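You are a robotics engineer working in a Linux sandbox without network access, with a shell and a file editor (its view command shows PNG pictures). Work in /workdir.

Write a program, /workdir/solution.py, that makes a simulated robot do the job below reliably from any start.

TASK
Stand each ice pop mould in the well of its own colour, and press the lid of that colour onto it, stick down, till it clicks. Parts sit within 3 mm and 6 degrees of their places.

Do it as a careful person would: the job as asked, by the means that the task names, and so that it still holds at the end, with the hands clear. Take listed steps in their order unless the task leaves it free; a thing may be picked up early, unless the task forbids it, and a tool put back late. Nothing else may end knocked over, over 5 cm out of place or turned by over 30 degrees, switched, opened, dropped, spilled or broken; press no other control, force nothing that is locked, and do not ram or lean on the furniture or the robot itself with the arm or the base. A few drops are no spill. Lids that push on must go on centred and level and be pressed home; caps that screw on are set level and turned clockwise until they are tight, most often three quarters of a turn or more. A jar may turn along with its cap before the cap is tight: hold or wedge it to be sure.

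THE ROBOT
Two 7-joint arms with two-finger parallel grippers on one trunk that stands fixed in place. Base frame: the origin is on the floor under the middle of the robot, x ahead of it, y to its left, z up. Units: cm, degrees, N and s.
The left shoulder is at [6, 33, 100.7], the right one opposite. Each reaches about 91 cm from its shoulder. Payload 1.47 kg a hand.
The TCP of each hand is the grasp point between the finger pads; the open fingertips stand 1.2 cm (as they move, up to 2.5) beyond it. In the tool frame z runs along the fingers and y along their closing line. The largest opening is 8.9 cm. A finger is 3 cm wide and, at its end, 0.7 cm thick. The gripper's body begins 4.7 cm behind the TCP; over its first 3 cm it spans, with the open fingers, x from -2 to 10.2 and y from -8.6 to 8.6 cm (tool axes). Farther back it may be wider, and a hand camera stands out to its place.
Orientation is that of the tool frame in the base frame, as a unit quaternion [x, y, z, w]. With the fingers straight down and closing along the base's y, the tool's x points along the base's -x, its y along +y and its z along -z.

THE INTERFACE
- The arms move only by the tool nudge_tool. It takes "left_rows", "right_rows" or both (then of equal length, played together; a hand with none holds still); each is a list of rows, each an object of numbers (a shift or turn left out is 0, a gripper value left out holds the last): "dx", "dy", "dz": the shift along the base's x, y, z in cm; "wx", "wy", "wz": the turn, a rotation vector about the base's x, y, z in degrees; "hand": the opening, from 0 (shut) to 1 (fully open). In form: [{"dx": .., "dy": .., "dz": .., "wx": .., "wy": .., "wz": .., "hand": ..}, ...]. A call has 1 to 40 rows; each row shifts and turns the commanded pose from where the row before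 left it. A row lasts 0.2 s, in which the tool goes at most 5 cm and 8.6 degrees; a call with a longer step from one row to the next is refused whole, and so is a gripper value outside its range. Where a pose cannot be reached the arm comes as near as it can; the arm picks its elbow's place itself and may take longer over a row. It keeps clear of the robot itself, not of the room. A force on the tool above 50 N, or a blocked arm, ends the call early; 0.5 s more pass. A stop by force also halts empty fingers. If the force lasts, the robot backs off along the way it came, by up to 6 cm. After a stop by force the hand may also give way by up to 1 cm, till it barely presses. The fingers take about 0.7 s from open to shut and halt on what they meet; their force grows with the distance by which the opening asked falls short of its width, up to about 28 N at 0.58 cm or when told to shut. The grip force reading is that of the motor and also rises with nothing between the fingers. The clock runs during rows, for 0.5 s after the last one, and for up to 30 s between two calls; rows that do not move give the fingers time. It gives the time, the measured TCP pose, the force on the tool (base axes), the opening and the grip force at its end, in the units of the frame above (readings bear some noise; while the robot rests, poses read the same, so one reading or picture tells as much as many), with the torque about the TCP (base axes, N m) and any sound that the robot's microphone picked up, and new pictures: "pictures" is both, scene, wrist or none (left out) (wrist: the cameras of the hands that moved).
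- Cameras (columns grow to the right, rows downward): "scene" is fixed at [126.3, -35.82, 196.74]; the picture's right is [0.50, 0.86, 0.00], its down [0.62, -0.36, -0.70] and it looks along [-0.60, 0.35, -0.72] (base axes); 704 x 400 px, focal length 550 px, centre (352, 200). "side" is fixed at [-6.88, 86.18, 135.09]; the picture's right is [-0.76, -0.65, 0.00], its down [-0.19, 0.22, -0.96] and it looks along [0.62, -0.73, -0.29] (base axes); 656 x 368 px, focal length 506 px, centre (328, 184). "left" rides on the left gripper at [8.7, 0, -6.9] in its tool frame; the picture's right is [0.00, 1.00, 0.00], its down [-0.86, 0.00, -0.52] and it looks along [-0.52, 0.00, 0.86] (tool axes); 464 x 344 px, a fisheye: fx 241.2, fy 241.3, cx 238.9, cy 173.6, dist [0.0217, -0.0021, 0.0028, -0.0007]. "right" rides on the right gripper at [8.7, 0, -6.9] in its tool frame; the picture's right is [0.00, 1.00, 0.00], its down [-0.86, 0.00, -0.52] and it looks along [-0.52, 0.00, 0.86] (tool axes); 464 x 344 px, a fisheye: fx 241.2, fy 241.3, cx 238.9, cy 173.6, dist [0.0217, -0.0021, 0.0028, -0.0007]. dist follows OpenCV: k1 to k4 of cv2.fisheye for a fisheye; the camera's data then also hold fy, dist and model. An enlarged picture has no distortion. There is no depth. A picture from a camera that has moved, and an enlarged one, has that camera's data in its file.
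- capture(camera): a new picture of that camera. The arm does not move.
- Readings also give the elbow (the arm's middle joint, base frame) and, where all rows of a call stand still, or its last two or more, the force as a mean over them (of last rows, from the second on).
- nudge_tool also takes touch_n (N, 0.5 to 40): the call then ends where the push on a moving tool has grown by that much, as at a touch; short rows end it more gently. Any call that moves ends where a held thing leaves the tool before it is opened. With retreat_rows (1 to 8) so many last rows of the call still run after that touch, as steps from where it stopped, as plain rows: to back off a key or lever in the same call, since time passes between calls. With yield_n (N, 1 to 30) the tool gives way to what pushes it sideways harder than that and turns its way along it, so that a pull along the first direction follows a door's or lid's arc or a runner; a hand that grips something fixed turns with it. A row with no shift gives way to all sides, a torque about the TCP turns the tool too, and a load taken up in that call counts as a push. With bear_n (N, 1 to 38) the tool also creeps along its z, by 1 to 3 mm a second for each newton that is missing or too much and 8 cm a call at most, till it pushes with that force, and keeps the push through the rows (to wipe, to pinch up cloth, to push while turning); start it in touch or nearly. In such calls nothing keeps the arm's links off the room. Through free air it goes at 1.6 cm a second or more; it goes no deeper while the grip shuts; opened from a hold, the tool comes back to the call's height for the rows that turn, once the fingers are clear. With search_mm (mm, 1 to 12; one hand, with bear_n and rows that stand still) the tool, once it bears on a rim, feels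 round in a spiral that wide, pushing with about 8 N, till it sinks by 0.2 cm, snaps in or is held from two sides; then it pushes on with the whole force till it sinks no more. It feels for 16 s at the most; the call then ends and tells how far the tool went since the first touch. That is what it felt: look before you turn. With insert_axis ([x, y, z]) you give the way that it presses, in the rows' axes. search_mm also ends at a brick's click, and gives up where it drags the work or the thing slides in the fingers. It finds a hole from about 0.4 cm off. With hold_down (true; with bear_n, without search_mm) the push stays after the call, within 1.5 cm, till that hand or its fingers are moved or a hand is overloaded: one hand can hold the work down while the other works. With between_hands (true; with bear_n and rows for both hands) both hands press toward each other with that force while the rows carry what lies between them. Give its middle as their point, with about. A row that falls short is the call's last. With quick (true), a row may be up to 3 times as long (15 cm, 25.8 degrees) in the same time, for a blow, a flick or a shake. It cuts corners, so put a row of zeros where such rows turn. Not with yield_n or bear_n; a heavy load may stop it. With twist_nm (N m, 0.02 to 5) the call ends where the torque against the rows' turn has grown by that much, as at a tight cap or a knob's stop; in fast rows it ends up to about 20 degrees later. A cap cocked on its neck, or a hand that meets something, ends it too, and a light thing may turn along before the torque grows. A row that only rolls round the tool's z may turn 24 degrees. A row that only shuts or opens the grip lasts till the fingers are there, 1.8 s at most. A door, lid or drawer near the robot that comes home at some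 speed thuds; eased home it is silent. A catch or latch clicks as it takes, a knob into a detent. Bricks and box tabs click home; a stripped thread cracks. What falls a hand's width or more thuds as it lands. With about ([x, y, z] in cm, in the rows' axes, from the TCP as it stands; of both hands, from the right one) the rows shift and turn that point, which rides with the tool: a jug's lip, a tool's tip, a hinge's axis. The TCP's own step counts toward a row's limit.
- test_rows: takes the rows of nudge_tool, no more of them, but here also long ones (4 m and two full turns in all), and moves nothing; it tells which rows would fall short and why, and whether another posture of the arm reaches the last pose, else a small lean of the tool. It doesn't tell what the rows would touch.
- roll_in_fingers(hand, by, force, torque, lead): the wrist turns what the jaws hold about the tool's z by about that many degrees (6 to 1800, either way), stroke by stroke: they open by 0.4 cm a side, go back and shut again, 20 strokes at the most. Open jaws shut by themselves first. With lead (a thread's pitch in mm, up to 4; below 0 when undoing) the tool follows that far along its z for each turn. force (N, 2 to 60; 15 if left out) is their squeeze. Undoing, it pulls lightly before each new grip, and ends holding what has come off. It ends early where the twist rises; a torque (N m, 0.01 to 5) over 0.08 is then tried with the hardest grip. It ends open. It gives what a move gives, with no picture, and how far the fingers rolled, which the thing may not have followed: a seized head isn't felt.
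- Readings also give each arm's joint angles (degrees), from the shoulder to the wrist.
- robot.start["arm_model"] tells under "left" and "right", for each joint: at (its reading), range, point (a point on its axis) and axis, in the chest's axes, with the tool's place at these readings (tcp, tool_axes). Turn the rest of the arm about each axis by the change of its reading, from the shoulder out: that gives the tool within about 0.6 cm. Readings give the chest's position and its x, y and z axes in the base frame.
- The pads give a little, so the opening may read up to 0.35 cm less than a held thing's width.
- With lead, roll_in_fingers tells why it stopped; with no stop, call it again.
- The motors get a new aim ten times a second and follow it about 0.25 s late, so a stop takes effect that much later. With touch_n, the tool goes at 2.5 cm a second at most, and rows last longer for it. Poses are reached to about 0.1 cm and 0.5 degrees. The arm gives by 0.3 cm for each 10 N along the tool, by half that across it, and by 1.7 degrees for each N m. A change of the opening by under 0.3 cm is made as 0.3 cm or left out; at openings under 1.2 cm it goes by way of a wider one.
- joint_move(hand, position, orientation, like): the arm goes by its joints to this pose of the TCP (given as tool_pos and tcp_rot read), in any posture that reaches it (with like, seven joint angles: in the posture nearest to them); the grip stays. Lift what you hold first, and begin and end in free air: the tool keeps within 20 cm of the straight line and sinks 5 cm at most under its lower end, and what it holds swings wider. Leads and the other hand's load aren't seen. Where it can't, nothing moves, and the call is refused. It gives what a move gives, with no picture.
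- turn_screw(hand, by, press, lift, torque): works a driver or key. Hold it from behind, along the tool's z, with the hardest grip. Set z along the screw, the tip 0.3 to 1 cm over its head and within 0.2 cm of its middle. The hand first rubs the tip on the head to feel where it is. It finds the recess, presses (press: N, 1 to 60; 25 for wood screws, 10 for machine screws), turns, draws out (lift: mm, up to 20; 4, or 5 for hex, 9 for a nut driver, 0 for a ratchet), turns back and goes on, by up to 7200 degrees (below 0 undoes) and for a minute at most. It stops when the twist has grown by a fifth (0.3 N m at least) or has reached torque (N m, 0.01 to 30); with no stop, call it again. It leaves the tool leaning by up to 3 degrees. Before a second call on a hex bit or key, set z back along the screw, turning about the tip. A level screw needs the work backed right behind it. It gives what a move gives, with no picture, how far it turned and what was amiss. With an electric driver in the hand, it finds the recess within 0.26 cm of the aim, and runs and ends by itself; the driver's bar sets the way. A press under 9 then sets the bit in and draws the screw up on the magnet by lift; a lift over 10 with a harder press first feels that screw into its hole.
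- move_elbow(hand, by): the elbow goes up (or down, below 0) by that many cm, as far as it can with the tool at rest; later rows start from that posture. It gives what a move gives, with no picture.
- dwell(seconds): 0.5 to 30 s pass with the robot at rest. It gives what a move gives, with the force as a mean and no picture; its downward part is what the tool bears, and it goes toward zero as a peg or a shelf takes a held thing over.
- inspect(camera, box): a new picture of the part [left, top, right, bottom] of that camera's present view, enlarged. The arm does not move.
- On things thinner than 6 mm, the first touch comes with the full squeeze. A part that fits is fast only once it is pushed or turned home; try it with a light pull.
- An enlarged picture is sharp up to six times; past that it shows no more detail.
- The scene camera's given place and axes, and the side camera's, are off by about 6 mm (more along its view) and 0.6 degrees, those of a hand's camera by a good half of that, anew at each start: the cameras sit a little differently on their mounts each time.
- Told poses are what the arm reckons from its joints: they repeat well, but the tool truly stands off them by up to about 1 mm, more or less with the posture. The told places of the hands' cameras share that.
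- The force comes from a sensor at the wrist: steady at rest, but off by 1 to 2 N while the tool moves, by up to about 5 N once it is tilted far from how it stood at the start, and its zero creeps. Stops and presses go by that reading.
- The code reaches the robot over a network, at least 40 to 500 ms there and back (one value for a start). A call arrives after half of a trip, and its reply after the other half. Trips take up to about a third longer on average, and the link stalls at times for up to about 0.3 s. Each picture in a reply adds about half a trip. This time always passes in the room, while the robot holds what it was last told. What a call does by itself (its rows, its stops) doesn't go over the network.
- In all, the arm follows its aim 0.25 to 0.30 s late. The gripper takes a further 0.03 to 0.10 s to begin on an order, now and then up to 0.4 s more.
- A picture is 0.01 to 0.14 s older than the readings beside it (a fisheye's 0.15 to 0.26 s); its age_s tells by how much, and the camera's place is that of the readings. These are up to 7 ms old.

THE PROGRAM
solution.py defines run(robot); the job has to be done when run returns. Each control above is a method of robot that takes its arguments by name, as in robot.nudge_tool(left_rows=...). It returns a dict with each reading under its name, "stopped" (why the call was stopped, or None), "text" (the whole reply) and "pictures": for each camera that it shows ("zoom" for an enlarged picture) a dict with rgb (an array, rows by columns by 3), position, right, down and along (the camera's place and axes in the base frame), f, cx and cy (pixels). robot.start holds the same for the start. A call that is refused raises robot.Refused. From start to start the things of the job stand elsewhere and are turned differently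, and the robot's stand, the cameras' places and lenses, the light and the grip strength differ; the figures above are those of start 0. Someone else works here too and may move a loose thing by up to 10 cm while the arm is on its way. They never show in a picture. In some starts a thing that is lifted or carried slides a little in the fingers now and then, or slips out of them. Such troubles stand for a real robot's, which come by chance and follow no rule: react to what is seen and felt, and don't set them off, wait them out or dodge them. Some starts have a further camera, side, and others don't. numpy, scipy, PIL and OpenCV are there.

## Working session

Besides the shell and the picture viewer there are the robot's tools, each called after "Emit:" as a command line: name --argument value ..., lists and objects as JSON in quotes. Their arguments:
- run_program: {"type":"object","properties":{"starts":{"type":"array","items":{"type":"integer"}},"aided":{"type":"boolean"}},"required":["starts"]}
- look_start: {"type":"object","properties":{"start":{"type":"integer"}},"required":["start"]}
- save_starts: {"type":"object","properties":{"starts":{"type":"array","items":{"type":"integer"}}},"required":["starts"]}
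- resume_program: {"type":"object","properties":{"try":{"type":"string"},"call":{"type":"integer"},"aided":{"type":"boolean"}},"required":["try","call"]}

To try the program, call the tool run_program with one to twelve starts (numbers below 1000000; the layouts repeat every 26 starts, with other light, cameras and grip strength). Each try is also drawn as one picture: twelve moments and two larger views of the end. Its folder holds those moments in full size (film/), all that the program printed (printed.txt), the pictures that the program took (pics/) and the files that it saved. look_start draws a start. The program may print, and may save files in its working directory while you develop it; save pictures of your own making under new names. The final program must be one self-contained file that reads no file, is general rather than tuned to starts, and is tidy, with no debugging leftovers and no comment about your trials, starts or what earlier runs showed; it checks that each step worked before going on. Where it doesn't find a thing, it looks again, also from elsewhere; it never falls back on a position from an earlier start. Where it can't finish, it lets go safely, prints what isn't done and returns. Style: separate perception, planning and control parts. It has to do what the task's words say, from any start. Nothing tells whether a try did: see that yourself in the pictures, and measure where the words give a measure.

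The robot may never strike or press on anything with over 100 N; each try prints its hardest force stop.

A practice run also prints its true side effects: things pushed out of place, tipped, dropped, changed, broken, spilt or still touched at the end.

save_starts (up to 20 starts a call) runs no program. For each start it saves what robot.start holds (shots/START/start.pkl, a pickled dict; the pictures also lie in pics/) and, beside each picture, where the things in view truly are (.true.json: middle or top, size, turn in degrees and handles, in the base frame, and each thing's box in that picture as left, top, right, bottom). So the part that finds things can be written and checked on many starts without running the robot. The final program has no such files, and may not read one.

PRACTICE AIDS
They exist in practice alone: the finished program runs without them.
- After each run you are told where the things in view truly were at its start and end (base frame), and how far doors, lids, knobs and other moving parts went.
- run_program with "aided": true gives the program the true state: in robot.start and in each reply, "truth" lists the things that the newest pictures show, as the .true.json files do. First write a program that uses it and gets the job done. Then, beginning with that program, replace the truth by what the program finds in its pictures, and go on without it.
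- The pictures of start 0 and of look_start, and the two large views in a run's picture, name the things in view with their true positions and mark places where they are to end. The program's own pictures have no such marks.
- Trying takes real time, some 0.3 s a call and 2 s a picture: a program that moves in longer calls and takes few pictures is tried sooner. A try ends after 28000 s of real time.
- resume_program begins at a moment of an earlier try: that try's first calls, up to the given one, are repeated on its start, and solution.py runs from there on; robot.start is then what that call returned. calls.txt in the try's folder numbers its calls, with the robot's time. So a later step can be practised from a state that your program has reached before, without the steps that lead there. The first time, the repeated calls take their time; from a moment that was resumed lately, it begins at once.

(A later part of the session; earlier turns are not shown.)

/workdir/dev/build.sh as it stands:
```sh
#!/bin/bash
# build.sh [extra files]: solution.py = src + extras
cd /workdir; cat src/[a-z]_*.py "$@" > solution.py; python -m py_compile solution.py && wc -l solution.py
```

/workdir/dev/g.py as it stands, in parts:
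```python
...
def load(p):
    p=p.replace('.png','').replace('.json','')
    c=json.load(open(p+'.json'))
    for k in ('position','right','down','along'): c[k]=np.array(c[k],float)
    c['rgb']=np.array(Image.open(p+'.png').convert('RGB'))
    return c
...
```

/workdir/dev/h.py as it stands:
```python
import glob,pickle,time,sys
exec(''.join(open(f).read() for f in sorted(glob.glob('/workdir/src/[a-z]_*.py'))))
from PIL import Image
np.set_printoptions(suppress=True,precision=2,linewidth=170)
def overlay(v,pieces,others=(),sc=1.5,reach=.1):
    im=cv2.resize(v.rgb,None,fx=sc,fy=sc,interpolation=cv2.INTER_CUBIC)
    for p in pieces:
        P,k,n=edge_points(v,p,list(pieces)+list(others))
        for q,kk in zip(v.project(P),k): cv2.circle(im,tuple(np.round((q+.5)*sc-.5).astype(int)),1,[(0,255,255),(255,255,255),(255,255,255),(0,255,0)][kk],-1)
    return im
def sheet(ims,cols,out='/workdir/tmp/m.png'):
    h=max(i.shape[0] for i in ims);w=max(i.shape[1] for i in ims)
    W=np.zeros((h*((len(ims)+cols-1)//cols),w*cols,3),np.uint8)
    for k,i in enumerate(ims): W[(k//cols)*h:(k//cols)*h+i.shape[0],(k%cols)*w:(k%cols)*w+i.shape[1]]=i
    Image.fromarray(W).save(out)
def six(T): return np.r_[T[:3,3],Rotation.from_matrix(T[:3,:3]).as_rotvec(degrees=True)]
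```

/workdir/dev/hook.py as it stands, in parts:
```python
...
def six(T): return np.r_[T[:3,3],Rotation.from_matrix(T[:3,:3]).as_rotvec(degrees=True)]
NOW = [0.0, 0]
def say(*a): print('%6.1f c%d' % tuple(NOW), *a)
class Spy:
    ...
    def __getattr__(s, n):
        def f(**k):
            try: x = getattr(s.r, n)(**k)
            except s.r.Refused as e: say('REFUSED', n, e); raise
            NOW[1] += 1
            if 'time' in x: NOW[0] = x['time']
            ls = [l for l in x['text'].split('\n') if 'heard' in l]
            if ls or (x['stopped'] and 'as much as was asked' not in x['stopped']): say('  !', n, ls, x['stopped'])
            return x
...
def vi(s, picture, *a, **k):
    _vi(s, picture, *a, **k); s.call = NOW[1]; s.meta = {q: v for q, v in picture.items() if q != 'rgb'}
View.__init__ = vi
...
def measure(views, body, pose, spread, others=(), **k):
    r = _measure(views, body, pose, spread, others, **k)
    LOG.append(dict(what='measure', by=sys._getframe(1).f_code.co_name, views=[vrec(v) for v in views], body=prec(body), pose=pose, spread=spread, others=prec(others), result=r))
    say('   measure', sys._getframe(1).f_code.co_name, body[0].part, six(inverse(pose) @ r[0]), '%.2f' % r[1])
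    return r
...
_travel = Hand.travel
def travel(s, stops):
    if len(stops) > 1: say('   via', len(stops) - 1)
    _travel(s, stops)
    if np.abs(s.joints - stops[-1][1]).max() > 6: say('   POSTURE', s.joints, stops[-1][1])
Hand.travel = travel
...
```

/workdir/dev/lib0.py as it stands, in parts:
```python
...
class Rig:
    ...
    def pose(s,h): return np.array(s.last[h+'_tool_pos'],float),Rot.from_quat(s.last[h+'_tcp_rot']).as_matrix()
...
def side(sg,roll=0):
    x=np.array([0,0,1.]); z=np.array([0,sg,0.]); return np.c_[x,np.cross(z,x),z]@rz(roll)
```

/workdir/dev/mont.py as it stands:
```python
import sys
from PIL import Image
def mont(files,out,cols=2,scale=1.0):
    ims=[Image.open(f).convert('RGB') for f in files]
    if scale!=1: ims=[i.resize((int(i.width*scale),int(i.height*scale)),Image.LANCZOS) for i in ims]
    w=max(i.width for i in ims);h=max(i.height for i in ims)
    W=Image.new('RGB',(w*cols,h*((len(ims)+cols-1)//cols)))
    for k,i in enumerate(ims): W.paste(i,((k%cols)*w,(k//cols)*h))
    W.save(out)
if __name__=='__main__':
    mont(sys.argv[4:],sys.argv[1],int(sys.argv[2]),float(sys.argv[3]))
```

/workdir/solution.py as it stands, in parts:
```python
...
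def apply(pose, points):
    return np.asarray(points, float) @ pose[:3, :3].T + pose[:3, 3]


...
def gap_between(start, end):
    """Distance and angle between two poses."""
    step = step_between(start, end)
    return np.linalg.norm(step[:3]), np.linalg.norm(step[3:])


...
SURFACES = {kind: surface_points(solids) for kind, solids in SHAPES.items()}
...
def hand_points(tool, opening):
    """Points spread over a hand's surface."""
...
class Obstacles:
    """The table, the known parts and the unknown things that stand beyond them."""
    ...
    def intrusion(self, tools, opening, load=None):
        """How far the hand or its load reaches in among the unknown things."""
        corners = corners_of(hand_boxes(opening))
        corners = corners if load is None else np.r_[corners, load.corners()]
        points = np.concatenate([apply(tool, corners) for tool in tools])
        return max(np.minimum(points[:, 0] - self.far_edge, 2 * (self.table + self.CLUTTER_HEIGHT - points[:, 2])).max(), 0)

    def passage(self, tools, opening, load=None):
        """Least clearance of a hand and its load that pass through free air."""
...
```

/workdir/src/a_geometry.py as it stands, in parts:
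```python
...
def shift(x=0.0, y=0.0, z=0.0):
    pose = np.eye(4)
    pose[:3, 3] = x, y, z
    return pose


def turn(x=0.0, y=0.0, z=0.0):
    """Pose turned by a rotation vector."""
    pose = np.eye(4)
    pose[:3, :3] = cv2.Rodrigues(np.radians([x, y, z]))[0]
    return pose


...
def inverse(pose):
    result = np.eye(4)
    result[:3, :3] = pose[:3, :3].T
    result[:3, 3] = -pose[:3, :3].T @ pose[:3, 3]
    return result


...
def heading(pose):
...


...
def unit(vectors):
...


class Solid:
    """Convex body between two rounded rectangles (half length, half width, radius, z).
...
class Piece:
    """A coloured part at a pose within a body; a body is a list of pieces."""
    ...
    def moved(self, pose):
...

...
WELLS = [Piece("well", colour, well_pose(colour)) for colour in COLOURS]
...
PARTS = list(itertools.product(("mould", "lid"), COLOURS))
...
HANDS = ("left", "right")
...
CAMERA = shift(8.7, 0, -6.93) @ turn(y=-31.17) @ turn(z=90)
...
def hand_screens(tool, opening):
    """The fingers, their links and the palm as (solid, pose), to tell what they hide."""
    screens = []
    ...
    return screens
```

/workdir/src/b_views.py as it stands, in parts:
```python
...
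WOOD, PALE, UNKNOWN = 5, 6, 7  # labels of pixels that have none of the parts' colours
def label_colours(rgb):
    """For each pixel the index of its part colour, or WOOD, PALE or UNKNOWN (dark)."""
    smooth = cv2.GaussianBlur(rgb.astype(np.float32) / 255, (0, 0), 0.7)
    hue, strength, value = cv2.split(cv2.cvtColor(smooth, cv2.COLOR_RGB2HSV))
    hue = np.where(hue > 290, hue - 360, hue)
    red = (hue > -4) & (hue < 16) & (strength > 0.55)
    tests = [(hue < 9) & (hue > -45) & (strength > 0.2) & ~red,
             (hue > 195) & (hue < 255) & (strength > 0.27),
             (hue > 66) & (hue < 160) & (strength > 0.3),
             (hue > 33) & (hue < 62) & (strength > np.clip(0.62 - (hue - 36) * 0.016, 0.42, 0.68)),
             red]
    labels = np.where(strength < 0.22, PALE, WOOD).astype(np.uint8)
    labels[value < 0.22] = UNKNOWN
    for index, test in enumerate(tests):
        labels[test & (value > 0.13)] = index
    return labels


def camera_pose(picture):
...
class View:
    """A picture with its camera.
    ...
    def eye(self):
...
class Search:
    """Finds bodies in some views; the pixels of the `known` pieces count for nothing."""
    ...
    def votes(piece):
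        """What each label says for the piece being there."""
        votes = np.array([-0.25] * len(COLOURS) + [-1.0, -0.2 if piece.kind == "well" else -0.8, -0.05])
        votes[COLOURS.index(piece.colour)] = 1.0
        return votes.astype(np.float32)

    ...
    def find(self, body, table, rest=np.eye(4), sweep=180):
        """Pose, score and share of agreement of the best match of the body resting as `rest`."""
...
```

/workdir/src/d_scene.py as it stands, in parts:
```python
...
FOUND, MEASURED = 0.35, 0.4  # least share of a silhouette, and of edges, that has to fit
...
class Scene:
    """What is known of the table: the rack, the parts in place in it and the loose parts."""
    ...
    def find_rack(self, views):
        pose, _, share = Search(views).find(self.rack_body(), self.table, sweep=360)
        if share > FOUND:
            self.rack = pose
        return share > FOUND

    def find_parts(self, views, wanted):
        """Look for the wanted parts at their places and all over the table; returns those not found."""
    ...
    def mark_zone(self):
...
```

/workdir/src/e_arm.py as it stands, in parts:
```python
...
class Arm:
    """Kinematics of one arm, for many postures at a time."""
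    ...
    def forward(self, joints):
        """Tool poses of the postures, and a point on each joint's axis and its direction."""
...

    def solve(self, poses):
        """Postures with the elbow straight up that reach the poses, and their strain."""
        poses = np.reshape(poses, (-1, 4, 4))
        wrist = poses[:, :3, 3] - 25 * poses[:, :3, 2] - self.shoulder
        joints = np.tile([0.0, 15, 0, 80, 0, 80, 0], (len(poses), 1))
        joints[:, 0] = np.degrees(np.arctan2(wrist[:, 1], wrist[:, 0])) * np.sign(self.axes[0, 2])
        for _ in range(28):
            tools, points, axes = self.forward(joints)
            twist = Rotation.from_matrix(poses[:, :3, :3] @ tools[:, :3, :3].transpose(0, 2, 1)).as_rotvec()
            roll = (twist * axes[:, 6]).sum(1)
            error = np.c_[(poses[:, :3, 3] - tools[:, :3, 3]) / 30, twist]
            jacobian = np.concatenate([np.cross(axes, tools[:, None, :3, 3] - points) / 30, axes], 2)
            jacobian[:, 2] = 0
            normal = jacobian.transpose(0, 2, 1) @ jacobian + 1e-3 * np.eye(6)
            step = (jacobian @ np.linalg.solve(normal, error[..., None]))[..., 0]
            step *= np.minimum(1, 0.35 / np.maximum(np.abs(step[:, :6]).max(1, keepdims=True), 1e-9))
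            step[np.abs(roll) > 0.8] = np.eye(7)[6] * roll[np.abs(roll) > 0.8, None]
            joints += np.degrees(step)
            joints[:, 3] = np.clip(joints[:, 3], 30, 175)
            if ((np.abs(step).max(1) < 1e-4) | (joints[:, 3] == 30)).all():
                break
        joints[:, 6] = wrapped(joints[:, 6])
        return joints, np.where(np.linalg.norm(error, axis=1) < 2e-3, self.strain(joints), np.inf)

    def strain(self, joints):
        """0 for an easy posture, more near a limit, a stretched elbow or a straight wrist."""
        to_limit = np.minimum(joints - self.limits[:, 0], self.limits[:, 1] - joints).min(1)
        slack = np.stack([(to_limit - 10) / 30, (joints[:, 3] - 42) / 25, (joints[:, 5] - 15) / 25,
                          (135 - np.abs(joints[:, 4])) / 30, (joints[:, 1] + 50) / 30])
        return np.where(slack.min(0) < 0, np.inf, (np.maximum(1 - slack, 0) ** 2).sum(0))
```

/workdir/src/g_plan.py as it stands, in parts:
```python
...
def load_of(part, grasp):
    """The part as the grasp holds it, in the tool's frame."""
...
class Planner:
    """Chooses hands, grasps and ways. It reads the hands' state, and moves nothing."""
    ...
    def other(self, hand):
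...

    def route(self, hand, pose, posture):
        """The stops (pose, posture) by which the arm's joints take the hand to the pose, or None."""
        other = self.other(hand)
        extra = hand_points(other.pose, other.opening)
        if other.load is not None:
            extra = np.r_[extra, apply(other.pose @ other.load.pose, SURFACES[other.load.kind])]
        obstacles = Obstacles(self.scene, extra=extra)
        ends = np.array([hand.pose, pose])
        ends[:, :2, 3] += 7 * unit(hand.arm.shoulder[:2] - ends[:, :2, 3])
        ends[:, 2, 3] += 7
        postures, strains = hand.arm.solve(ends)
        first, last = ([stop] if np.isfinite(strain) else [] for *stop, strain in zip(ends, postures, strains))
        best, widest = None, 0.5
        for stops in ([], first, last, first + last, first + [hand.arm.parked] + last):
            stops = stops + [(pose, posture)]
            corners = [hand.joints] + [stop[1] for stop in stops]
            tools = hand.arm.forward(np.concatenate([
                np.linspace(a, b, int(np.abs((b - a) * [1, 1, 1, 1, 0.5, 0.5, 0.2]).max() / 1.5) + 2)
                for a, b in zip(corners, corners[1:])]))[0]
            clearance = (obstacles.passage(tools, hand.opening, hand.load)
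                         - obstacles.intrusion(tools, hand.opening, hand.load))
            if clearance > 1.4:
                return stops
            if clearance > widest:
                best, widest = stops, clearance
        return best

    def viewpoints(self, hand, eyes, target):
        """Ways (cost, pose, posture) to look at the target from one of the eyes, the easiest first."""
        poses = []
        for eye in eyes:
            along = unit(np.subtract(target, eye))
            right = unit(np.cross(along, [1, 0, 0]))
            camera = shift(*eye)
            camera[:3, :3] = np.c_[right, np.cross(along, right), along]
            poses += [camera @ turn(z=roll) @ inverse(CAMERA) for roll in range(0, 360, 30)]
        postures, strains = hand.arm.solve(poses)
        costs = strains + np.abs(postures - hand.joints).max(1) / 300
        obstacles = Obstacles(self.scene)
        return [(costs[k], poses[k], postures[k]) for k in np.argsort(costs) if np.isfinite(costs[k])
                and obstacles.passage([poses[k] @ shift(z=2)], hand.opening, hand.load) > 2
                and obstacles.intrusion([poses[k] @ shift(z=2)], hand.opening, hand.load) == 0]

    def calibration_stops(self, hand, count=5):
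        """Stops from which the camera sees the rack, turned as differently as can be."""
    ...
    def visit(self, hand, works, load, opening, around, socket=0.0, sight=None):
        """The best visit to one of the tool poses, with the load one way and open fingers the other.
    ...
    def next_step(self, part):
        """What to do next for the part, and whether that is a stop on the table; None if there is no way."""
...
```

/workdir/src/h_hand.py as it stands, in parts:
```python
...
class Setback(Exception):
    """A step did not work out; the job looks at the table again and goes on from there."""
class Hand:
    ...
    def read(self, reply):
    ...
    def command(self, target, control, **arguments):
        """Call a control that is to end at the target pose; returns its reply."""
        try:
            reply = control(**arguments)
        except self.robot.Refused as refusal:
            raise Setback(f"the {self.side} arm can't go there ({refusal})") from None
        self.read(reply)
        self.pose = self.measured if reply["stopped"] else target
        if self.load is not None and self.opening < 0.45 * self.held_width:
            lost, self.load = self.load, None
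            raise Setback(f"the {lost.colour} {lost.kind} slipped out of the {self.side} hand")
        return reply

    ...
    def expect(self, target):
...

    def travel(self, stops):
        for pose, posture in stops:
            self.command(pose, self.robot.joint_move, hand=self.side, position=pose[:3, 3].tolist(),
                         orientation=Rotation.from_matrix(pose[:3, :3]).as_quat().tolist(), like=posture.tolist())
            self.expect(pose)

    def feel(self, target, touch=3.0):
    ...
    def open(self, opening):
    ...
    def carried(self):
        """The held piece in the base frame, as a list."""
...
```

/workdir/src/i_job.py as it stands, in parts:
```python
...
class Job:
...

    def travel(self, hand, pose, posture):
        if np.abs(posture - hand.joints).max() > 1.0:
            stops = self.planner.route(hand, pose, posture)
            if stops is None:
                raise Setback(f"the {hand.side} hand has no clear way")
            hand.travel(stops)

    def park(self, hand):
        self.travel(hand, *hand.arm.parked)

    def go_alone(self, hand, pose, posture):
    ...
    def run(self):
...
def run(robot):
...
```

```bash
cd /workdir; wc -l src/*; cat > dev/dry.py <<'E'
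exec(open('/workdir/dev/h.py').read())
class FH:
    def __init__(s,start,side):
        s.side=side; s.arm=Arm(start,side); s.pose,s.joints=s.arm.parked; s.opening=4.; s.load=None
def lean(T): return round(np.degrees(np.arccos(np.clip(-T[2,2],-1,1))))
def dry(lay,start,verbose=False,parts=PARTS,seated=(),zone=None):
    sc=Scene(); sc.rack=lay['rack']; sc.loose={p:Piece(*p,lay[p]) for p in PARTS if p in lay}; sc.mark_zone()
    if zone is not None: sc.zone=zone
    for p in seated: sc.seated.add(p); sc.loose.pop(p,None)
    H=[FH(start,s) for s in HANDS]; pl=Planner(sc,H); out=[]; ok=True
    def go(h,pose,q):
        if np.abs(q-h.joints).max()<1: return ''
        r=pl.route(h,pose,q); h.pose,h.joints=pose,q
        return '!NOROUTE' if r is None else '~'*(len(r)-1)
    def alone(h,pose,q): o=pl.other(h); return go(o,*o.arm.parked)+go(h,pose,q)
    for part in parts:
        if part not in sc.loose: continue
        txt=part[0][0]+part[1][0]+':'
        for n in range(10):
            plan,relay=pl.next_step(part)
            hold=next((h for h in H if h.load),None)
            if plan is None:
                txt+=' !NONE'; ok=False
                for h in H: h.load=None
                break
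            if isinstance(plan,Fetch):
                h=plan.hand; h.opening=plan.grasp.width+2; txt+=alone(h,plan.visit.gate,plan.visit.posture)
                txt+=' %s%s%d'%(h.side[0].upper(),'e' if plan.grasp.width>3.6 else 's',lean(plan.visit.work))
                h.load=load_of(part,plan.grasp); h.opening=plan.grasp.width; del sc.loose[part]
            elif isinstance(plan,Handover):
                t=pl.other(hold); t.opening=plan.grasp.width+2
                txt+=alone(hold,plan.give,plan.posture)+go(t,plan.gate,t.arm.solve(plan.gate)[0][0])+'>'
                t.pose=plan.gate@shift(z=7); t.joints=t.arm.solve(t.pose)[0][0]; t.load=load_of(part,plan.grasp); t.opening=plan.grasp.width
                hold.load=None; hold.opening+=2; hold.pose=hold.pose@shift(z=-7); hold.joints=hold.arm.solve(hold.pose)[0][0]
                txt+=go(hold,*hold.arm.parked)+('e' if plan.grasp.width>3.6 else 's')
            else:
                txt+=alone(hold,plan.gate,plan.posture); piece=hold.load.moved(plan.work); hold.load=None
                txt+=' %s%d(%.1f)'%('RELAY' if relay else '',lean(plan.work),plan.cost)
                if relay: sc.loose[part]=piece
                else: sc.seated.add(part); break
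        else: txt+=' !LOOP'; ok=False
        out.append(txt)
    return ok and not any('!' in t for t in out),out
if __name__=='__main__':
    L=pickle.load(open(sys.argv[1],'rb'))
    for i in map(int,sys.argv[2:]):
        t=time.time(); ok,out=dry(L[i],pickle.load(open(f'/workdir/shots/{i%20}/start.pkl','rb')))
        print(i,ok,'%.0fs'%(time.time()-t),L[i]['rack'][:2,3].round(),round(heading(L[i]['rack'])),' | '.join(out),flush=True)
E
export OMP_NUM_THREADS=1 OPENBLAS_NUM_THREADS=1
(python dev/dry.py tmp/layouts.pkl 0 1 2 3 4 > tmp/d0.txt 2>&1 &  python dev/dry.py tmp/layouts.pkl 5 6 7 8 9 > tmp/d1.txt 2>&1; wait); cat tmp/d0.txt tmp/d1.txt
```

```text
  244 src/a_geometry.py
  190 src/b_views.py
  149 src/c_fit.py
  127 src/d_scene.py
   68 src/e_arm.py
   86 src/f_room.py
  290 src/g_plan.py
  141 src/h_hand.py
  249 src/i_job.py
 1544 total
0 True 39s [52.  6.] -6 mp: Ls0 0(0.1) | mb: Ls0 0(0.6) | mg: Le15 15(0.2) | my: Ls0 0(0.7) | mr: Ls0 0(0.6) | lp: Rs0~>s 0(0.4) | lb: Rs0~>s 0(0.6) | lg: Rs15~>s 0(0.6) | ly: Rs0~>s 0(0.6) | lr: Rs15~~>s~ 0(0.6)
1 True 36s [ 46. -12.] -159 mp: Rs0 0(0.1) | mb: Rs0 0(0.7) | mg: Ls15 15(0.8) | my: Rs0 0(0.6) | mr: Rs15 15(0.6) | lp: Rs0~>s 0(0.4) | lb: Rs0~>s~ 0(0.6) | lg: Rs0>e~ 15(0.2) | ly: Ls0>s~ 15(0.4) | lr: Rs15>e~ 28(0.4)
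2 True 28s [64.  4.] 122 mp: Ls28 28(0.1) | mb: Ls15 15(0.9) | mg: Ls15 15(0.7) | my: Ls15 15(0.7) | mr: Ls15 15(0.7) | lp: Rs0>s 28(0.3) | lb: Rs0~>s 15(0.8) | lg: Rs15~>s 15(0.7) | ly: Rs0>s 15(0.7) | lr: Rs15~>s 0(0.8)
3 True 36s [56.  7.] -9 mp: Ls15 15(0.1) | mb: Ls0 0(0.6) | mg: Ls15 15(0.6) | my: Ls0 0(0.6) | mr: Le0 0(0.1) | lp: Rs0~>s 0(0.5) | lb: Rs0~>s 0(0.6) | lg: Rs28~>s 0(0.6) | ly: Rs15~~>s~ 0(0.6) | lr: Rs15~~>s~ 0(0.5)
4 True 32s [52.  1.] -17 mp: Ls15 15(0.1) | mb: Ls0 0(0.6) | mg: Rs15 15(0.6) | my: Ls15 15(0.6) | mr: Le15 15(0.1) | lp: Rs0~>s 0(0.5) | lb: Rs0~~>s 0(0.6) | lg: Rs15~~>s 0(0.6) | ly: Rs0~>s 0(0.6) | lr: Rs15~~~>s~ 0(0.5)
5 True 37s [ 58. -17.] -92 mp: Rs0 0(0.1) | mb: Re15 15(0.1) | mg: Re0 0(0.1) | my: Rs15 15(0.7) | mr: Rs28 28(1.2) | lp: Rs0~>s 15(0.5) | lb: Rs0~>s 28(1.1) | lg: Rs0~~>s 40(1.3) | ly: Rs0~>e~ 40(1.5) | lr: Rs0 RELAY0(0.1) Ls15>e~ 15(0.2)
6 True 34s [53.  4.] -154 mp: Ls0 0(0.0) | mb: Le15 15(0.0) | mg: Le15 15(0.1) | my: Le0 0(0.2) | mr: Le15 15(0.0) | lp: Rs0>s 0(0.4) | lb: Rs0~>s 0(0.6) | lg: Rs15~>s 0(0.6) | ly: Rs0>s 15(0.5) | lr: Rs15~>e 15(0.2)
7 True 37s [ 56. -12.] -11 mp: Ls28 28(0.4) | mb: Rs15 15(0.7) | mg: Rs28 28(0.7) | my: Ls15 15(0.8) | mr: Ls15 15(0.6) | lp: Rs0~>s 28(0.7) | lb: Rs0~>s 28(0.8) | lg: Rs15~~>s 15(0.9) | ly: Rs0~>s~ 15(0.7) | lr: Rs15~>s 15(0.6)
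8 True 24s [63. -2.] 141 mp: Ls15 15(0.4) | mb: Le28~ 28(1.1) | mg: Ls15 15(0.7) | my: Ls15 15(0.8) | mr: Ls15 15(0.7) | lp: Rs0~>s 15(0.6) | lb: Rs0>s 15(0.8) | lg: Rs15~>s 15(0.7) | ly: Rs0~>s 15(0.7) | lr: Rs15~>s 15(0.7)
9 True 24s [68. -2.] -17 mp: Ls28 28(0.2) | mb: Ls28 28(0.7) | mg: Ls28 28(0.7) | my: Ls28 28(0.7) | mr: Ls28 28(0.7) | lp: Rs0~>s~ 28(0.5) | lb: Rs0>s 28(0.8) | lg: Rs15>s 28(0.8) | ly: Rs0~>s 28(0.8) | lr: Rs0~>s 15(1.0)
```

Emit:
run_program --starts '[0]'

```text
start 0: the program ran to its end; ended at 328 s after 158 calls; force stops 0; side effects: none; picture: runs/009_start0/film.png
truly, at the start (base frame, cm): 
truly, at the end (base frame, cm): 
Setback: the rack is not to be seen.
  88.0 c45    POSTURE [ 30.9   0.2   6.6  95.4 -39.3  81.3 105.5] [ 37.21   0.17   0.    95.28 -38.99  81.27 105.28]
Setback: the rack is not to be seen.
 145.4 c72    POSTURE [ 30.7   0.    6.4  95.4 -39.   81.3 105. ] [ 37.21   0.17   0.    95.28 -38.99  81.27 105.28]
Setback: the rack is not to be seen.
Setback: the rack is not to be seen.
Setback: the rack is not to be seen.
Setback: the rack is not to be seen.
Not done: pink mould, blue mould, green mould, yellow mould, red mould, pink lid, blue lid, green lid, yellow lid, red lid
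 327.3 c158 cpu 10.221992066
```

```bash
cd /workdir; git add -A; git commit -qm "planner, control, job" ; ls runs/009_start0/pics | head -30; python dev/mont.py tmp/m.png 3 1.0 $(ls runs/009_start0/pics/*.png | grep -v 000_ | head -9)
```

```text
000_left.json
000_left.png
000_right.json
000_right.png
000_scene.json
000_scene.png
000_side.json
000_side.png
004_left.json
004_left.png
007_left.json
007_left.png
011_right.json
011_right.png
014_right.json
014_right.png
018_left.json
018_left.png
020_left.json
020_left.png
023_left.json
023_left.png
027_right.json
027_right.png
031_right.json
031_right.png
034_right.json
034_right.png
038_left.json
038_left.pngbash: git: command not found
bash: git: command not found
```

View /workdir/tmp/m.png

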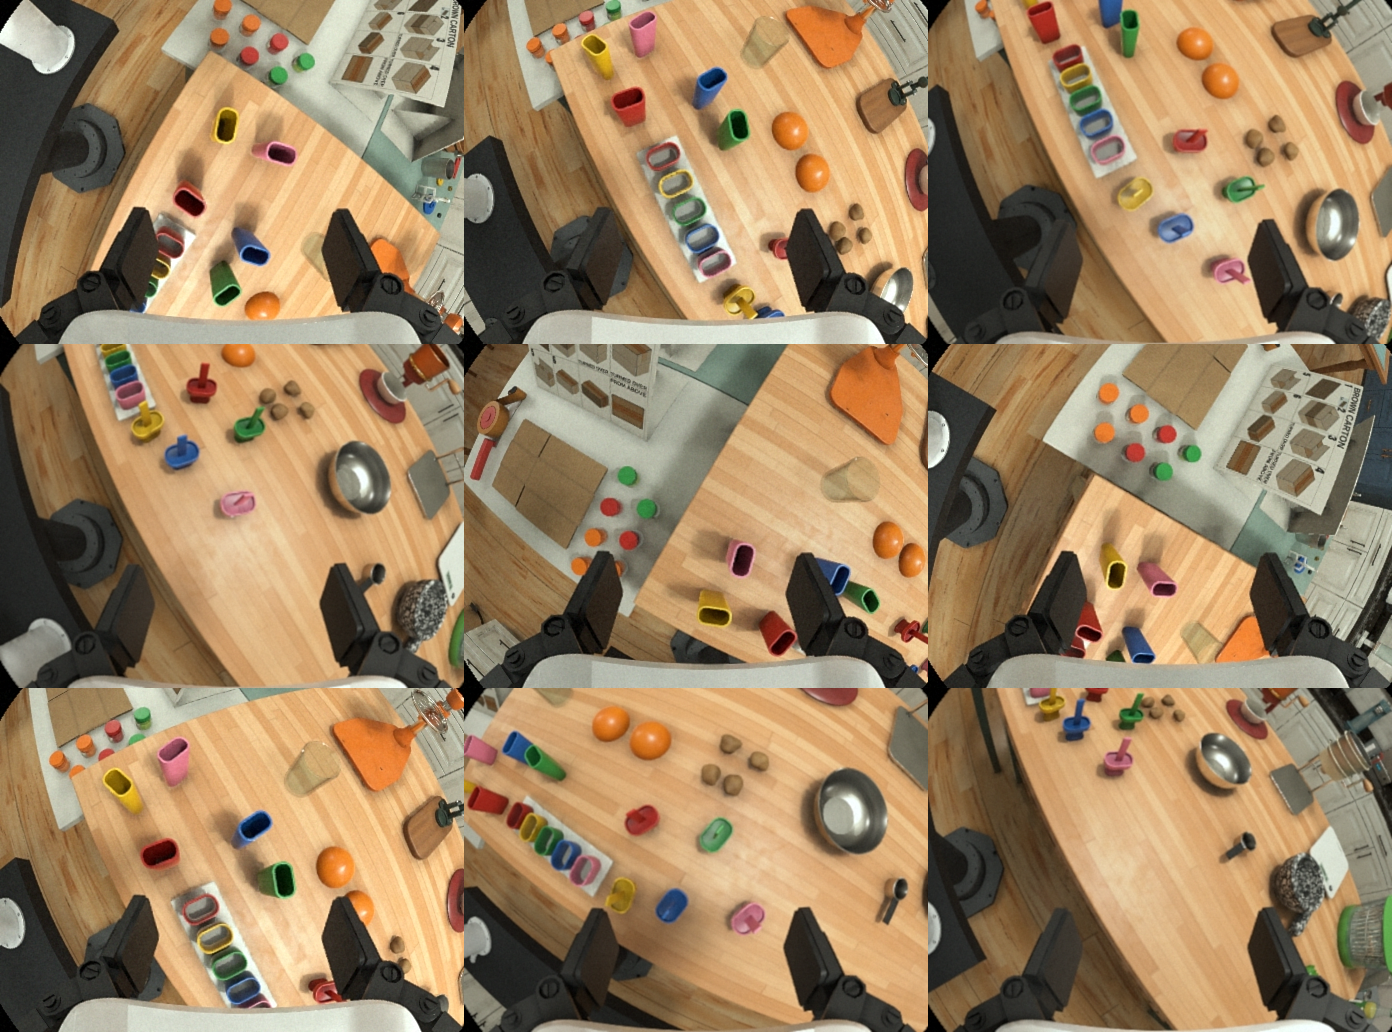

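```bash
cd /workdir; rm -f .gitignore; mkdir -p bak; cp -r src bak/src01; cat runs/009_start0/pics/004_left.json; echo
cat >> dev/h.py <<'E'
import json,os
def pic(run,call):
    f=glob.glob(f'/workdir/runs/{run}*/pics/{call:03d}_*.png')[0]
    d=json.load(open(f[:-3]+'json')); d['rgb']=np.array(Image.open(f).convert('RGB')); return d
def logof(run): return pickle.load(open(glob.glob(f'/workdir/runs/{run}*/log.pkl')[0],'rb'))
class Scr(Solid):
    def __init__(s,lo,up):
        Solid.__init__(s,(lo[:,0].max(),lo[:,1].max(),.05,lo[0,2]),(up[:,0].max(),up[:,1].max(),.05,up[0,2]))
def viewof(run,r):
    d=dict(r['meta']); d['rgb']=pic(run,r['call'])['rgb']
    return View(d,r['mount'],[(Scr(*so),p) for so,p in r['screens']])
def pcs(l): return [Piece(*x) for x in l]
PAL=np.array([(255,130,200),(40,80,255),(0,200,0),(255,255,0),(220,0,0),(120,90,60),(230,230,230),(0,0,0)],np.uint8)
E
cat > tmp/a.py <<'E'
exec(open('dev/h.py').read())
V=[]
for c in (4,7,11,14):
    d=pic('009',c); V.append(View(d,np.eye(4),hand_screens(camera_pose(d)@inverse(CAMERA),8.88)))
t=time.time(); S=Search(V); p,sc,sh=S.find(WELLS,90,sweep=360); print(six(p),sc,sh,time.time()-t)
sheet([cv2.resize(PAL[l],None,fx=1.5,fy=1.5,interpolation=0) for l in S.labels],2)
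E
python tmp/a.py
```

```text
{"position": [48.13, 30.09, 128.01], "right": [0.8402, 0.4959, 0.2196], "down": [0.4795, -0.8684, 0.1265], "along": [0.2534, -0.0009, -0.9673], "f": 241.2, "cx": 238.9, "cy": 173.6, "fy": 241.3, "dist": [0.0217, -0.0021, 0.0028, -0.0007], "model": "fisheye", "age_s": 0.234}
[52.32  6.27 90.    0.    0.   -4.6 ] 92.57488677032914 0.2487074410697743 0.47737765312194824
```

View /workdir/tmp/m.png

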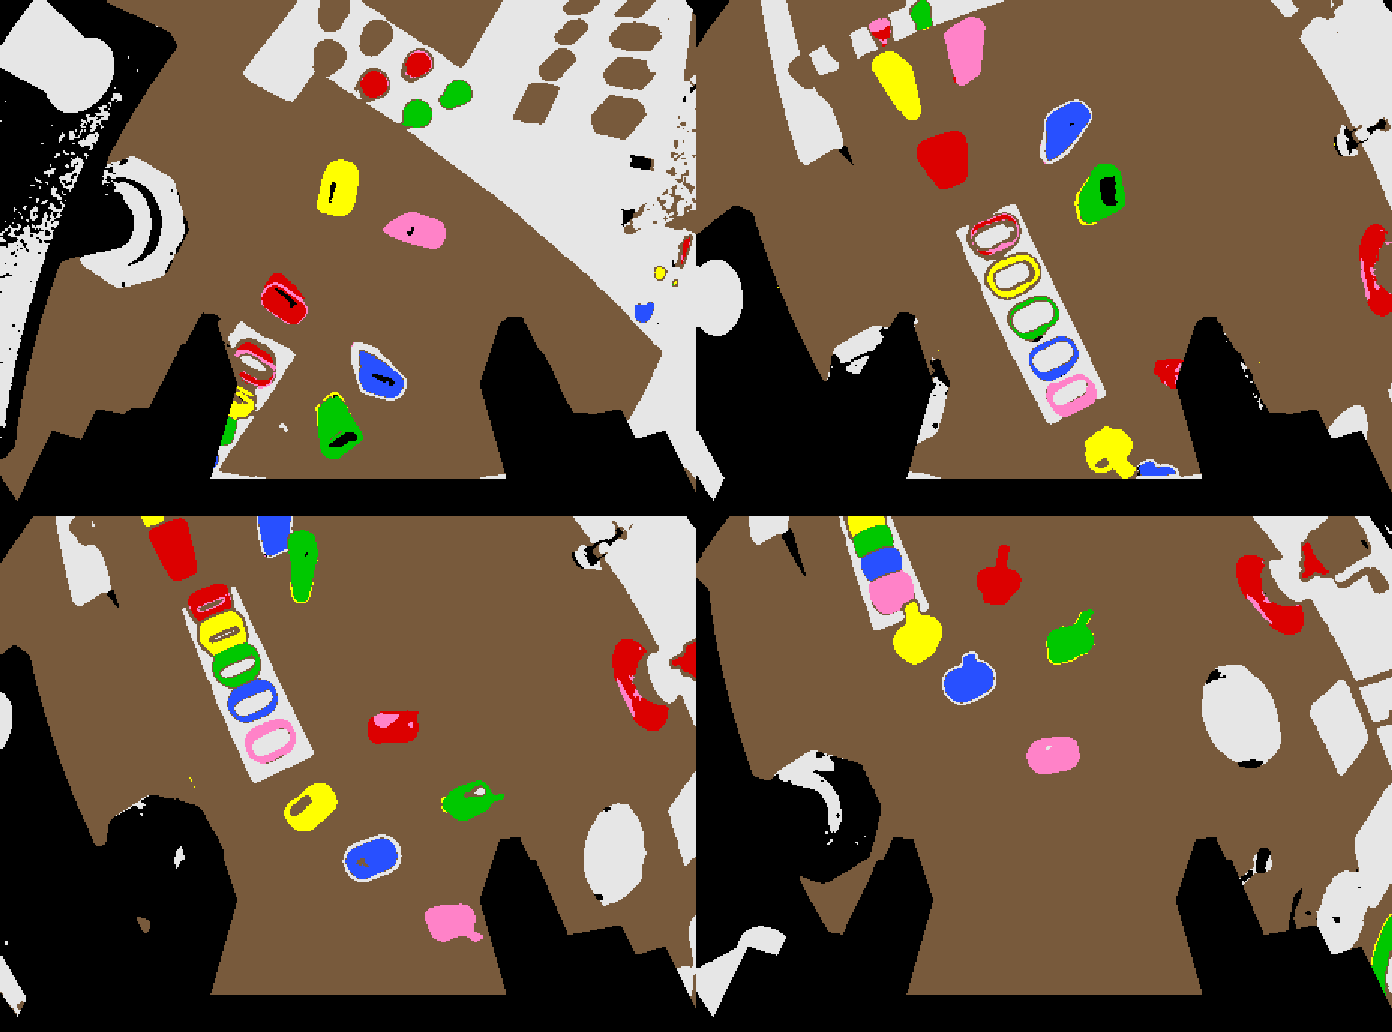

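```bash
cd /workdir; python - <<'E'
p='src/b_views.py'; s=open(p).read()
s=s.replace("labels = np.where(strength < 0.22, PALE, WOOD).astype(np.uint8)","labels = np.where((strength > 0.22) & (hue > 9) & (hue < 48), WOOD, PALE).astype(np.uint8)")
s=s.replace('-0.2 if piece.kind == "well"','-0.05 if piece.kind == "well"')
open(p,'w').write(s)
p='src/d_scene.py'; s=open(p).read()
s=s.replace('''        if share > FOUND:
            self.rack = pose
        return share > FOUND
''','''        found = share > FOUND / 3  # from above, the wells show mostly their white floors
        if found:
            self.rack = pose
        return found
''')
open(p,'w').write(s)
E
cat >> tmp/a.py <<'E'
sc=Scene(); print(sc.find_rack(V)); t=time.time(); print(sc.find_parts(V,PARTS),time.time()-t)
for p in sc.loose.values(): print(p.part,six(p.pose))
E
python tmp/a.py; dev/build.sh dev/hook.py
```

```text
[52.31  6.28 90.    0.    0.   -4.28] 124.08602237072415 0.3338379178502025 0.6678190231323242
True
[] 4.664017915725708
('mould', 'pink') [  60.28   35.21   90.     -0.     -0.   -164.47]
('mould', 'blue') [ 64.12  21.11  90.     0.     0.   176.52]
('mould', 'green') [63.67 13.4  90.    0.    0.   55.53]
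('mould', 'yellow') [ 51.89  34.36  90.     0.     0.   112.99]
('mould', 'red') [ 51.84  23.63  90.     0.     0.   174.59]
('lid', 'pink') [ 58.06 -28.16  90.     0.     0.   153.4 ]
('lid', 'blue') [ 54.4 -17.5  90.    0.    0.    0. ]
('lid', 'green') [ 66.3  -17.94  90.     0.     0.   174.49]
('lid', 'yellow') [  51.88  -10.23   90.     -0.     -0.   -169.51]
('lid', 'red') [ 63.   -7.5  90.    0.    0.  168. ]
1626 solution.py
```

Emit:
run_program --starts '[0]'

```text
start 0: the program ran to its end; ended at 221 s after 105 calls; force stops 0; side effects: none; picture: runs/010_start0/film.png
truly, at the start (base frame, cm): 
truly, at the end (base frame, cm): 
  27.8 c13    POSTURE [   8.4   -0.7  -10.1  115.2   67.6   81.8 -113.2] [  -1.89   -0.54    0.    115.11   67.77   82.04 -113.4 ]
  34.0 c16 REFUSED joint_move it found no way there; nothing moved
Setback: the right arm can't go there (it found no way there; nothing moved).
  66.5 c31    POSTURE [ 25.1  -0.2 -11.5 109.1  54.2  68.  -96.9] [ 13.79  -0.47   0.   109.5   54.38  67.59 -96.8 ]
  66.5 c32    via 1
  69.9 c33 REFUSED joint_move it found no way there; nothing moved
Setback: the right arm can't go there (it found no way there; nothing moved).
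 101.9 c47    POSTURE [   8.6   -0.5  -10.4  115.    67.7   81.9 -113.3] [  -1.96   -0.52    0.    115.09   67.74   82.11 -113.42]
 108.1 c50 REFUSED joint_move it found no way there; nothing moved
Setback: the right arm can't go there (it found no way there; nothing moved).
 138.7 c63    POSTURE [   8.5   -0.3  -10.2  114.8   67.6   82.1 -113.1] [  -1.82   -0.4     0.    114.96   67.79   81.99 -113.36]
 144.8 c66 REFUSED joint_move it found no way there; nothing moved
Setback: the right arm can't go there (it found no way there; nothing moved).
 176.5 c79    POSTURE [   8.9   -0.3  -10.8  114.9   67.5   82.2 -113.3] [  -1.97   -0.52    0.    115.09   67.74   82.12 -113.42]
 181.9 c82 REFUSED joint_move it found no way there; nothing moved
Setback: the right arm can't go there (it found no way there; nothing moved).
 210.8 c95    POSTURE [   9.3   -0.3  -11.2  114.8   67.7   82.1 -113.5] [  -1.97   -0.41    0.    114.96   67.74   82.12 -113.41]
 216.2 c98 REFUSED joint_move it found no way there; nothing moved
Setback: the right arm can't go there (it found no way there; nothing moved).
Not done: pink mould, blue mould, green mould, yellow mould, red mould, pink lid, blue lid, green lid, yellow lid, red lid
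 221.0 c99 cpu 4.90608389
```

```bash
cd /workdir; sed -n 10,18p runs/010_start0/calls.txt; cat > tmp/a.py <<'E'
exec(open('dev/dry.py').read().split("if __name__")[0])
st=pickle.load(open('shots/0/start.pkl','rb'))
H=[FH(st,s) for s in HANDS]; sc=Scene(); sc.rack=shift(52.3,6.28,90)@turn(z=-4.3); pl=Planner(sc,H)
h=H[1]; d=pic('010',12) if glob.glob('runs/010*/pics/012_*.png') else pic('010',11)
h.pose=camera_pose(d)@inverse(CAMERA); h.joints=h.arm.solve(h.pose)[0][0]; print(h.joints)
stops=pl.calibration_stops(h); q0=h.joints
for pose,q in stops:
    T=h.arm.forward(np.linspace(q0,q,30))[0][:,:3,3]; u=unit(T[-1]-T[0])
    print(q.round(),pose[:3,3],'sink %.1f'%(min(T[0,2],T[-1,2])-T[:,2].min()),'off %.1f'%np.linalg.norm(np.cross(T-T[0],u),axis=1).max()); q0=q
E
python tmp/a.py
```

```text
10 19.8 s capture
11 23.8 s joint_move
12 24.6 s inspect
13 27.8 s joint_move
14 28.6 s inspect
15 34.0 s joint_move
16 34.9 s inspect
17 38.8 s joint_move
18 42.0 s joint_moveTraceback (most recent call last):
  File "/workdir/tmp/a.py", line 4, in <module>
    h=H[1]; d=pic('010',12) if glob.glob('runs/010*/pics/012_*.png') else pic('010',11)
                                                                          ~~~^^^^^^^^^^
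  File "<string>", line 19, in pic
IndexError: list index out of range
```

```bash
cd /workdir; ls runs/010_start0/ runs/010_start0/pics | tr '\n' ' ' | cut -c1-900; echo; head -20 runs/010_start0/calls.txt | tr '\n' ';'
```

```text
runs/010_start0/: calls.txt film film.png log.pkl pics printed.txt solution.py  runs/010_start0/pics: 000_left.json 000_left.png 000_right.json 000_right.png 000_scene.json 000_scene.png 000_side.json 000_side.png 004_left.json 004_left.png 006_left.json 006_left.png 010_right.json 010_right.png 013_right.json 013_right.png 015_zoom.json 015_zoom.png 018_zoom.json 018_zoom.png 021_zoom.json 021_zoom.png 026_left.json 026_left.png 028_left.json 028_left.png 032_right.json 032_right.png 035_right.json 035_right.png 037_zoom.json 037_zoom.png 040_zoom.json 040_zoom.png 043_zoom.json 043_zoom.png 049_left.json 049_left.png 053_left.json 053_left.png 057_right.json 057_right.png 060_right.json 060_right.png 062_zoom.json 062_zoom.png 065_zoom.json 065_zoom.png 068_zoom.json 068_zoom.png 073_left.json 073_left.png 075_left.json 075_left.png 079_right.json 079_right.png 082_right.json 082_right

1 3.8 s joint_move;2 6.2 s joint_move;3 7.1 s capture;4 9.1 s joint_move;5 9.9 s capture;6 13.5 s joint_move;7 15.9 s joint_move;8 16.8 s capture;9 18.9 s joint_move;10 19.8 s capture;11 23.8 s joint_move;12 24.6 s inspect;13 27.8 s joint_move;14 28.6 s inspect;15 34.0 s joint_move;16 34.9 s inspect;17 38.8 s joint_move;18 42.0 s joint_move;19 42.9 s capture;20 44.8 s joint_move;
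```

```bash
cd /workdir; python - <<'E'
p='dev/h.py'; s=open(p).read()
s=s.replace("f=glob.glob(f'/workdir/runs/{run}*/pics/{call:03d}_*.png')[0]","f=sorted((f for f in glob.glob(f'/workdir/runs/{run}*/pics/*.png') if not os.path.basename(f).startswith('000_')),key=lambda f:int(os.path.basename(f).split('_')[0]))[call]")
open(p,'w').write(s)
p='dev/hook.py'; s=open(p).read()
s=s.replace("            NOW[1] += 1\n","            NOW[1] += 1; PICS[0] += n in ('capture', 'inspect')\n").replace("NOW = [0.0, 0]\n","NOW = [0.0, 0]; PICS = [-1]\n").replace("s.call = NOW[1]","s.call = PICS[0]")
s=s.replace("body[0].part, six","body[0].part, 'p%d' % views[0].call, six")
open(p,'w').write(s)
E
sed -i "s/d=pic('010',12) if.*/d=pic('010',3)/" tmp/a.py; python tmp/a.py
```

```text
[-17.38 -27.12   0.   121.13  37.69  68.65 -89.78]
[  34.   16.    0.   73.   17.   89. -118.] [ 47.94   4.35 112.29] sink 0.0 off 4.4
[  -2.   -1.    0.  115.   68.   82. -113.] [ 52.3  -12.83 110.26] sink 0.1 off 1.3
[ 43.  23.   0.  65. -10.  81.  43.] [ 54.69   6.28 112.06] sink 3.2 off 4.3
[ 87.  31.   0.  71. -64.  98.  68.] [ 32.19  21.94 112.06] sink 3.1 off 3.1
[ 77. -21.   0. 130. -61.  75. 143.] [ 33.32   0.62 111.72] sink 0.0 off 3.2
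```

```bash
cd /workdir; python - <<'E'
p='src/e_arm.py'; s=open(p).read()
s=s.replace('''        """0 for an easy posture, more near a limit, a stretched elbow or a straight wrist."""''','''        """0 for an easy posture; more near a limit, the other shoulder, a stretched elbow or a straight wrist."""''')
s=s.replace('''(135 - np.abs(joints[:, 4])) / 30, (joints[:, 1] + 50) / 30])''','''(135 - np.abs(joints[:, 4])) / 30, (joints[:, 1] + 50) / 30, (68 - joints[:, 0]) / 15])''')
open(p,'w').write(s)
p='src/g_plan.py'; s=open(p).read()
a=s.index("    def route(self"); b=s.index("    def viewpoints(")
s=s[:a]+'''    def routes(self, hand, pose, posture):
        """Clear ways for the arm's joints to take the hand to the pose, each a list of (pose, posture)."""
        other = self.other(hand)
        extra = [hand_points(other.pose, other.opening)] + [apply(piece.pose, SURFACES[piece.kind])
                                                            for piece in other.carried()]
        obstacles = Obstacles(self.scene, extra=np.concatenate(extra))
        vias = np.array([hand.pose, hand.arm.forward((hand.joints + posture) / 2)[0][0], pose])
        vias[1, :3, 3] = (hand.pose[:3, 3] + pose[:3, 3]) / 2
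        vias[:, :2, 3] += 5 * unit(hand.arm.shoulder[:2] - vias[:, :2, 3])
        vias[:, 2, 3] += 6
        first, middle, last = ([stop] if np.isfinite(strain) else [] for *stop, strain in zip(vias, *hand.arm.solve(vias)))
        narrow = []
        for stops in ([], middle, first, last, first + last, first + middle + last, first + [hand.arm.parked] + last):
            stops = stops + [(pose, posture)]
            corners = [hand.joints] + [stop[1] for stop in stops]
            legs = [hand.arm.sweep(start, end) for start, end in zip(corners, corners[1:])]
            if all(leg[:, 2, 3].min() > min(leg[0, 2, 3], leg[-1, 2, 3]) - 4.5 for leg in legs):
                tools = np.concatenate(legs)
                clearance = (obstacles.passage(tools, hand.opening, hand.load)
                             - obstacles.intrusion(tools, hand.opening, hand.load))
                if clearance > 1.4:
                    yield stops
                elif clearance > 0.5:
                    narrow.append((clearance, stops))
        yield from (stops for _, stops in sorted(narrow, key=lambda way: -way[0]))

'''+s[b:]
open(p,'w').write(s)
p='src/e_arm.py'; s=open(p).read()
s=s.replace('''    def solve(self, poses):''','''    def sweep(self, start, end):
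        """Tool poses on the joints' way from one posture to another."""
        count = int(np.abs((end - start) * [1, 1, 1, 1, 0.5, 0.5, 0.2]).max() / 1.5) + 2
        return self.forward(np.linspace(start, end, count))[0]

    def solve(self, poses):''')
open(p,'w').write(s)
p='src/i_job.py'; s=open(p).read()
a=s.index("    def travel(self"); b=s.index("    def park(")
s=s[:a]+'''    def travel(self, hand, pose, posture):
        if max(gap_between(hand.pose, pose)) < 0.8:
            return
        for refusals in range(4):
            stops = next(itertools.islice(self.planner.routes(hand, pose, posture), refusals, None), None)
            if stops is not None and hand.travel(stops):
                return
        raise Setback(f"the {hand.side} hand has no clear way")

'''+s[b:]
open(p,'w').write(s)
p='src/h_hand.py'; s=open(p).read()
s=s.replace('''        try:
            reply = control(**arguments)
        except self.robot.Refused as refusal:
            raise Setback(f"the {self.side} arm can't go there ({refusal})") from None
''','''        reply = control(**arguments)
''')
s=s.replace('''        for pose, posture in stops:
            self.command(pose, self.robot.joint_move, hand=self.side, position=pose[:3, 3].tolist(),
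                         orientation=Rotation.from_matrix(pose[:3, :3]).as_quat().tolist(), like=posture.tolist())
            self.expect(pose)
''','''        """Go by the joints from stop to stop; returns whether the robot took that way."""
        for pose, posture in stops:
            try:
                self.command(pose, self.robot.joint_move, hand=self.side, position=pose[:3, 3].tolist(),
                             orientation=Rotation.from_matrix(pose[:3, :3]).as_quat().tolist(), like=posture.tolist())
            except self.robot.Refused:
                return False
            self.expect(pose)
        return True
''')
open(p,'w').write(s)
p='dev/hook.py'; s=open(p).read()
s=s.replace('''    _travel(s, stops)
    if np.abs(s.joints - stops[-1][1]).max() > 6: say('   POSTURE', s.joints, stops[-1][1])''','''    q = s.joints; r = _travel(s, stops)
    d = s.joints - stops[-1][1]
    if not r or max(abs(d[0] + d[2]), abs(d[[1, 3, 4, 5, 6]]).max()) > 8: say('   POSTURE', s.side, q, s.joints, [x[1] for x in stops])
    return r''')
open(p,'w').write(s)
p='dev/dry.py'; s=open(p).read()
s=s.replace("r=pl.route(h,pose,q)","r=next(pl.routes(h,pose,q),None)").replace("s.load=None\n","s.load=None\n    def carried(s): return [] if s.load is None else [s.load.moved(s.pose)]\n",1)
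open(p,'w').write(s)
E
python tmp/a.py; dev/build.sh dev/hook.py
```

```text
[-17.38 -27.12   0.   121.13  37.69  68.65 -89.78]
[  -2.   -1.    0.  115.   68.   82. -113.] [ 52.3  -12.83 110.26] sink 0.0 off 1.0
[ 58.  26.   0.  52.  -8. 103. -99.] [ 38.88  13.18 115.22] sink 0.3 off 3.0
[ 61.  31.   0.  58. -36.  90.  55.] [ 48.44  13.79 111.17] sink 0.0 off 0.5
[35. 15.  0. 75. -4. 78. 66.] [ 55.32   0.17 112.99] sink 0.2 off 1.0
[ 52.   9.   0.  82. -20.  89. 150.] [ 44.61   2.22 112.97] sink 0.4 off 0.6
1636 solution.py
```

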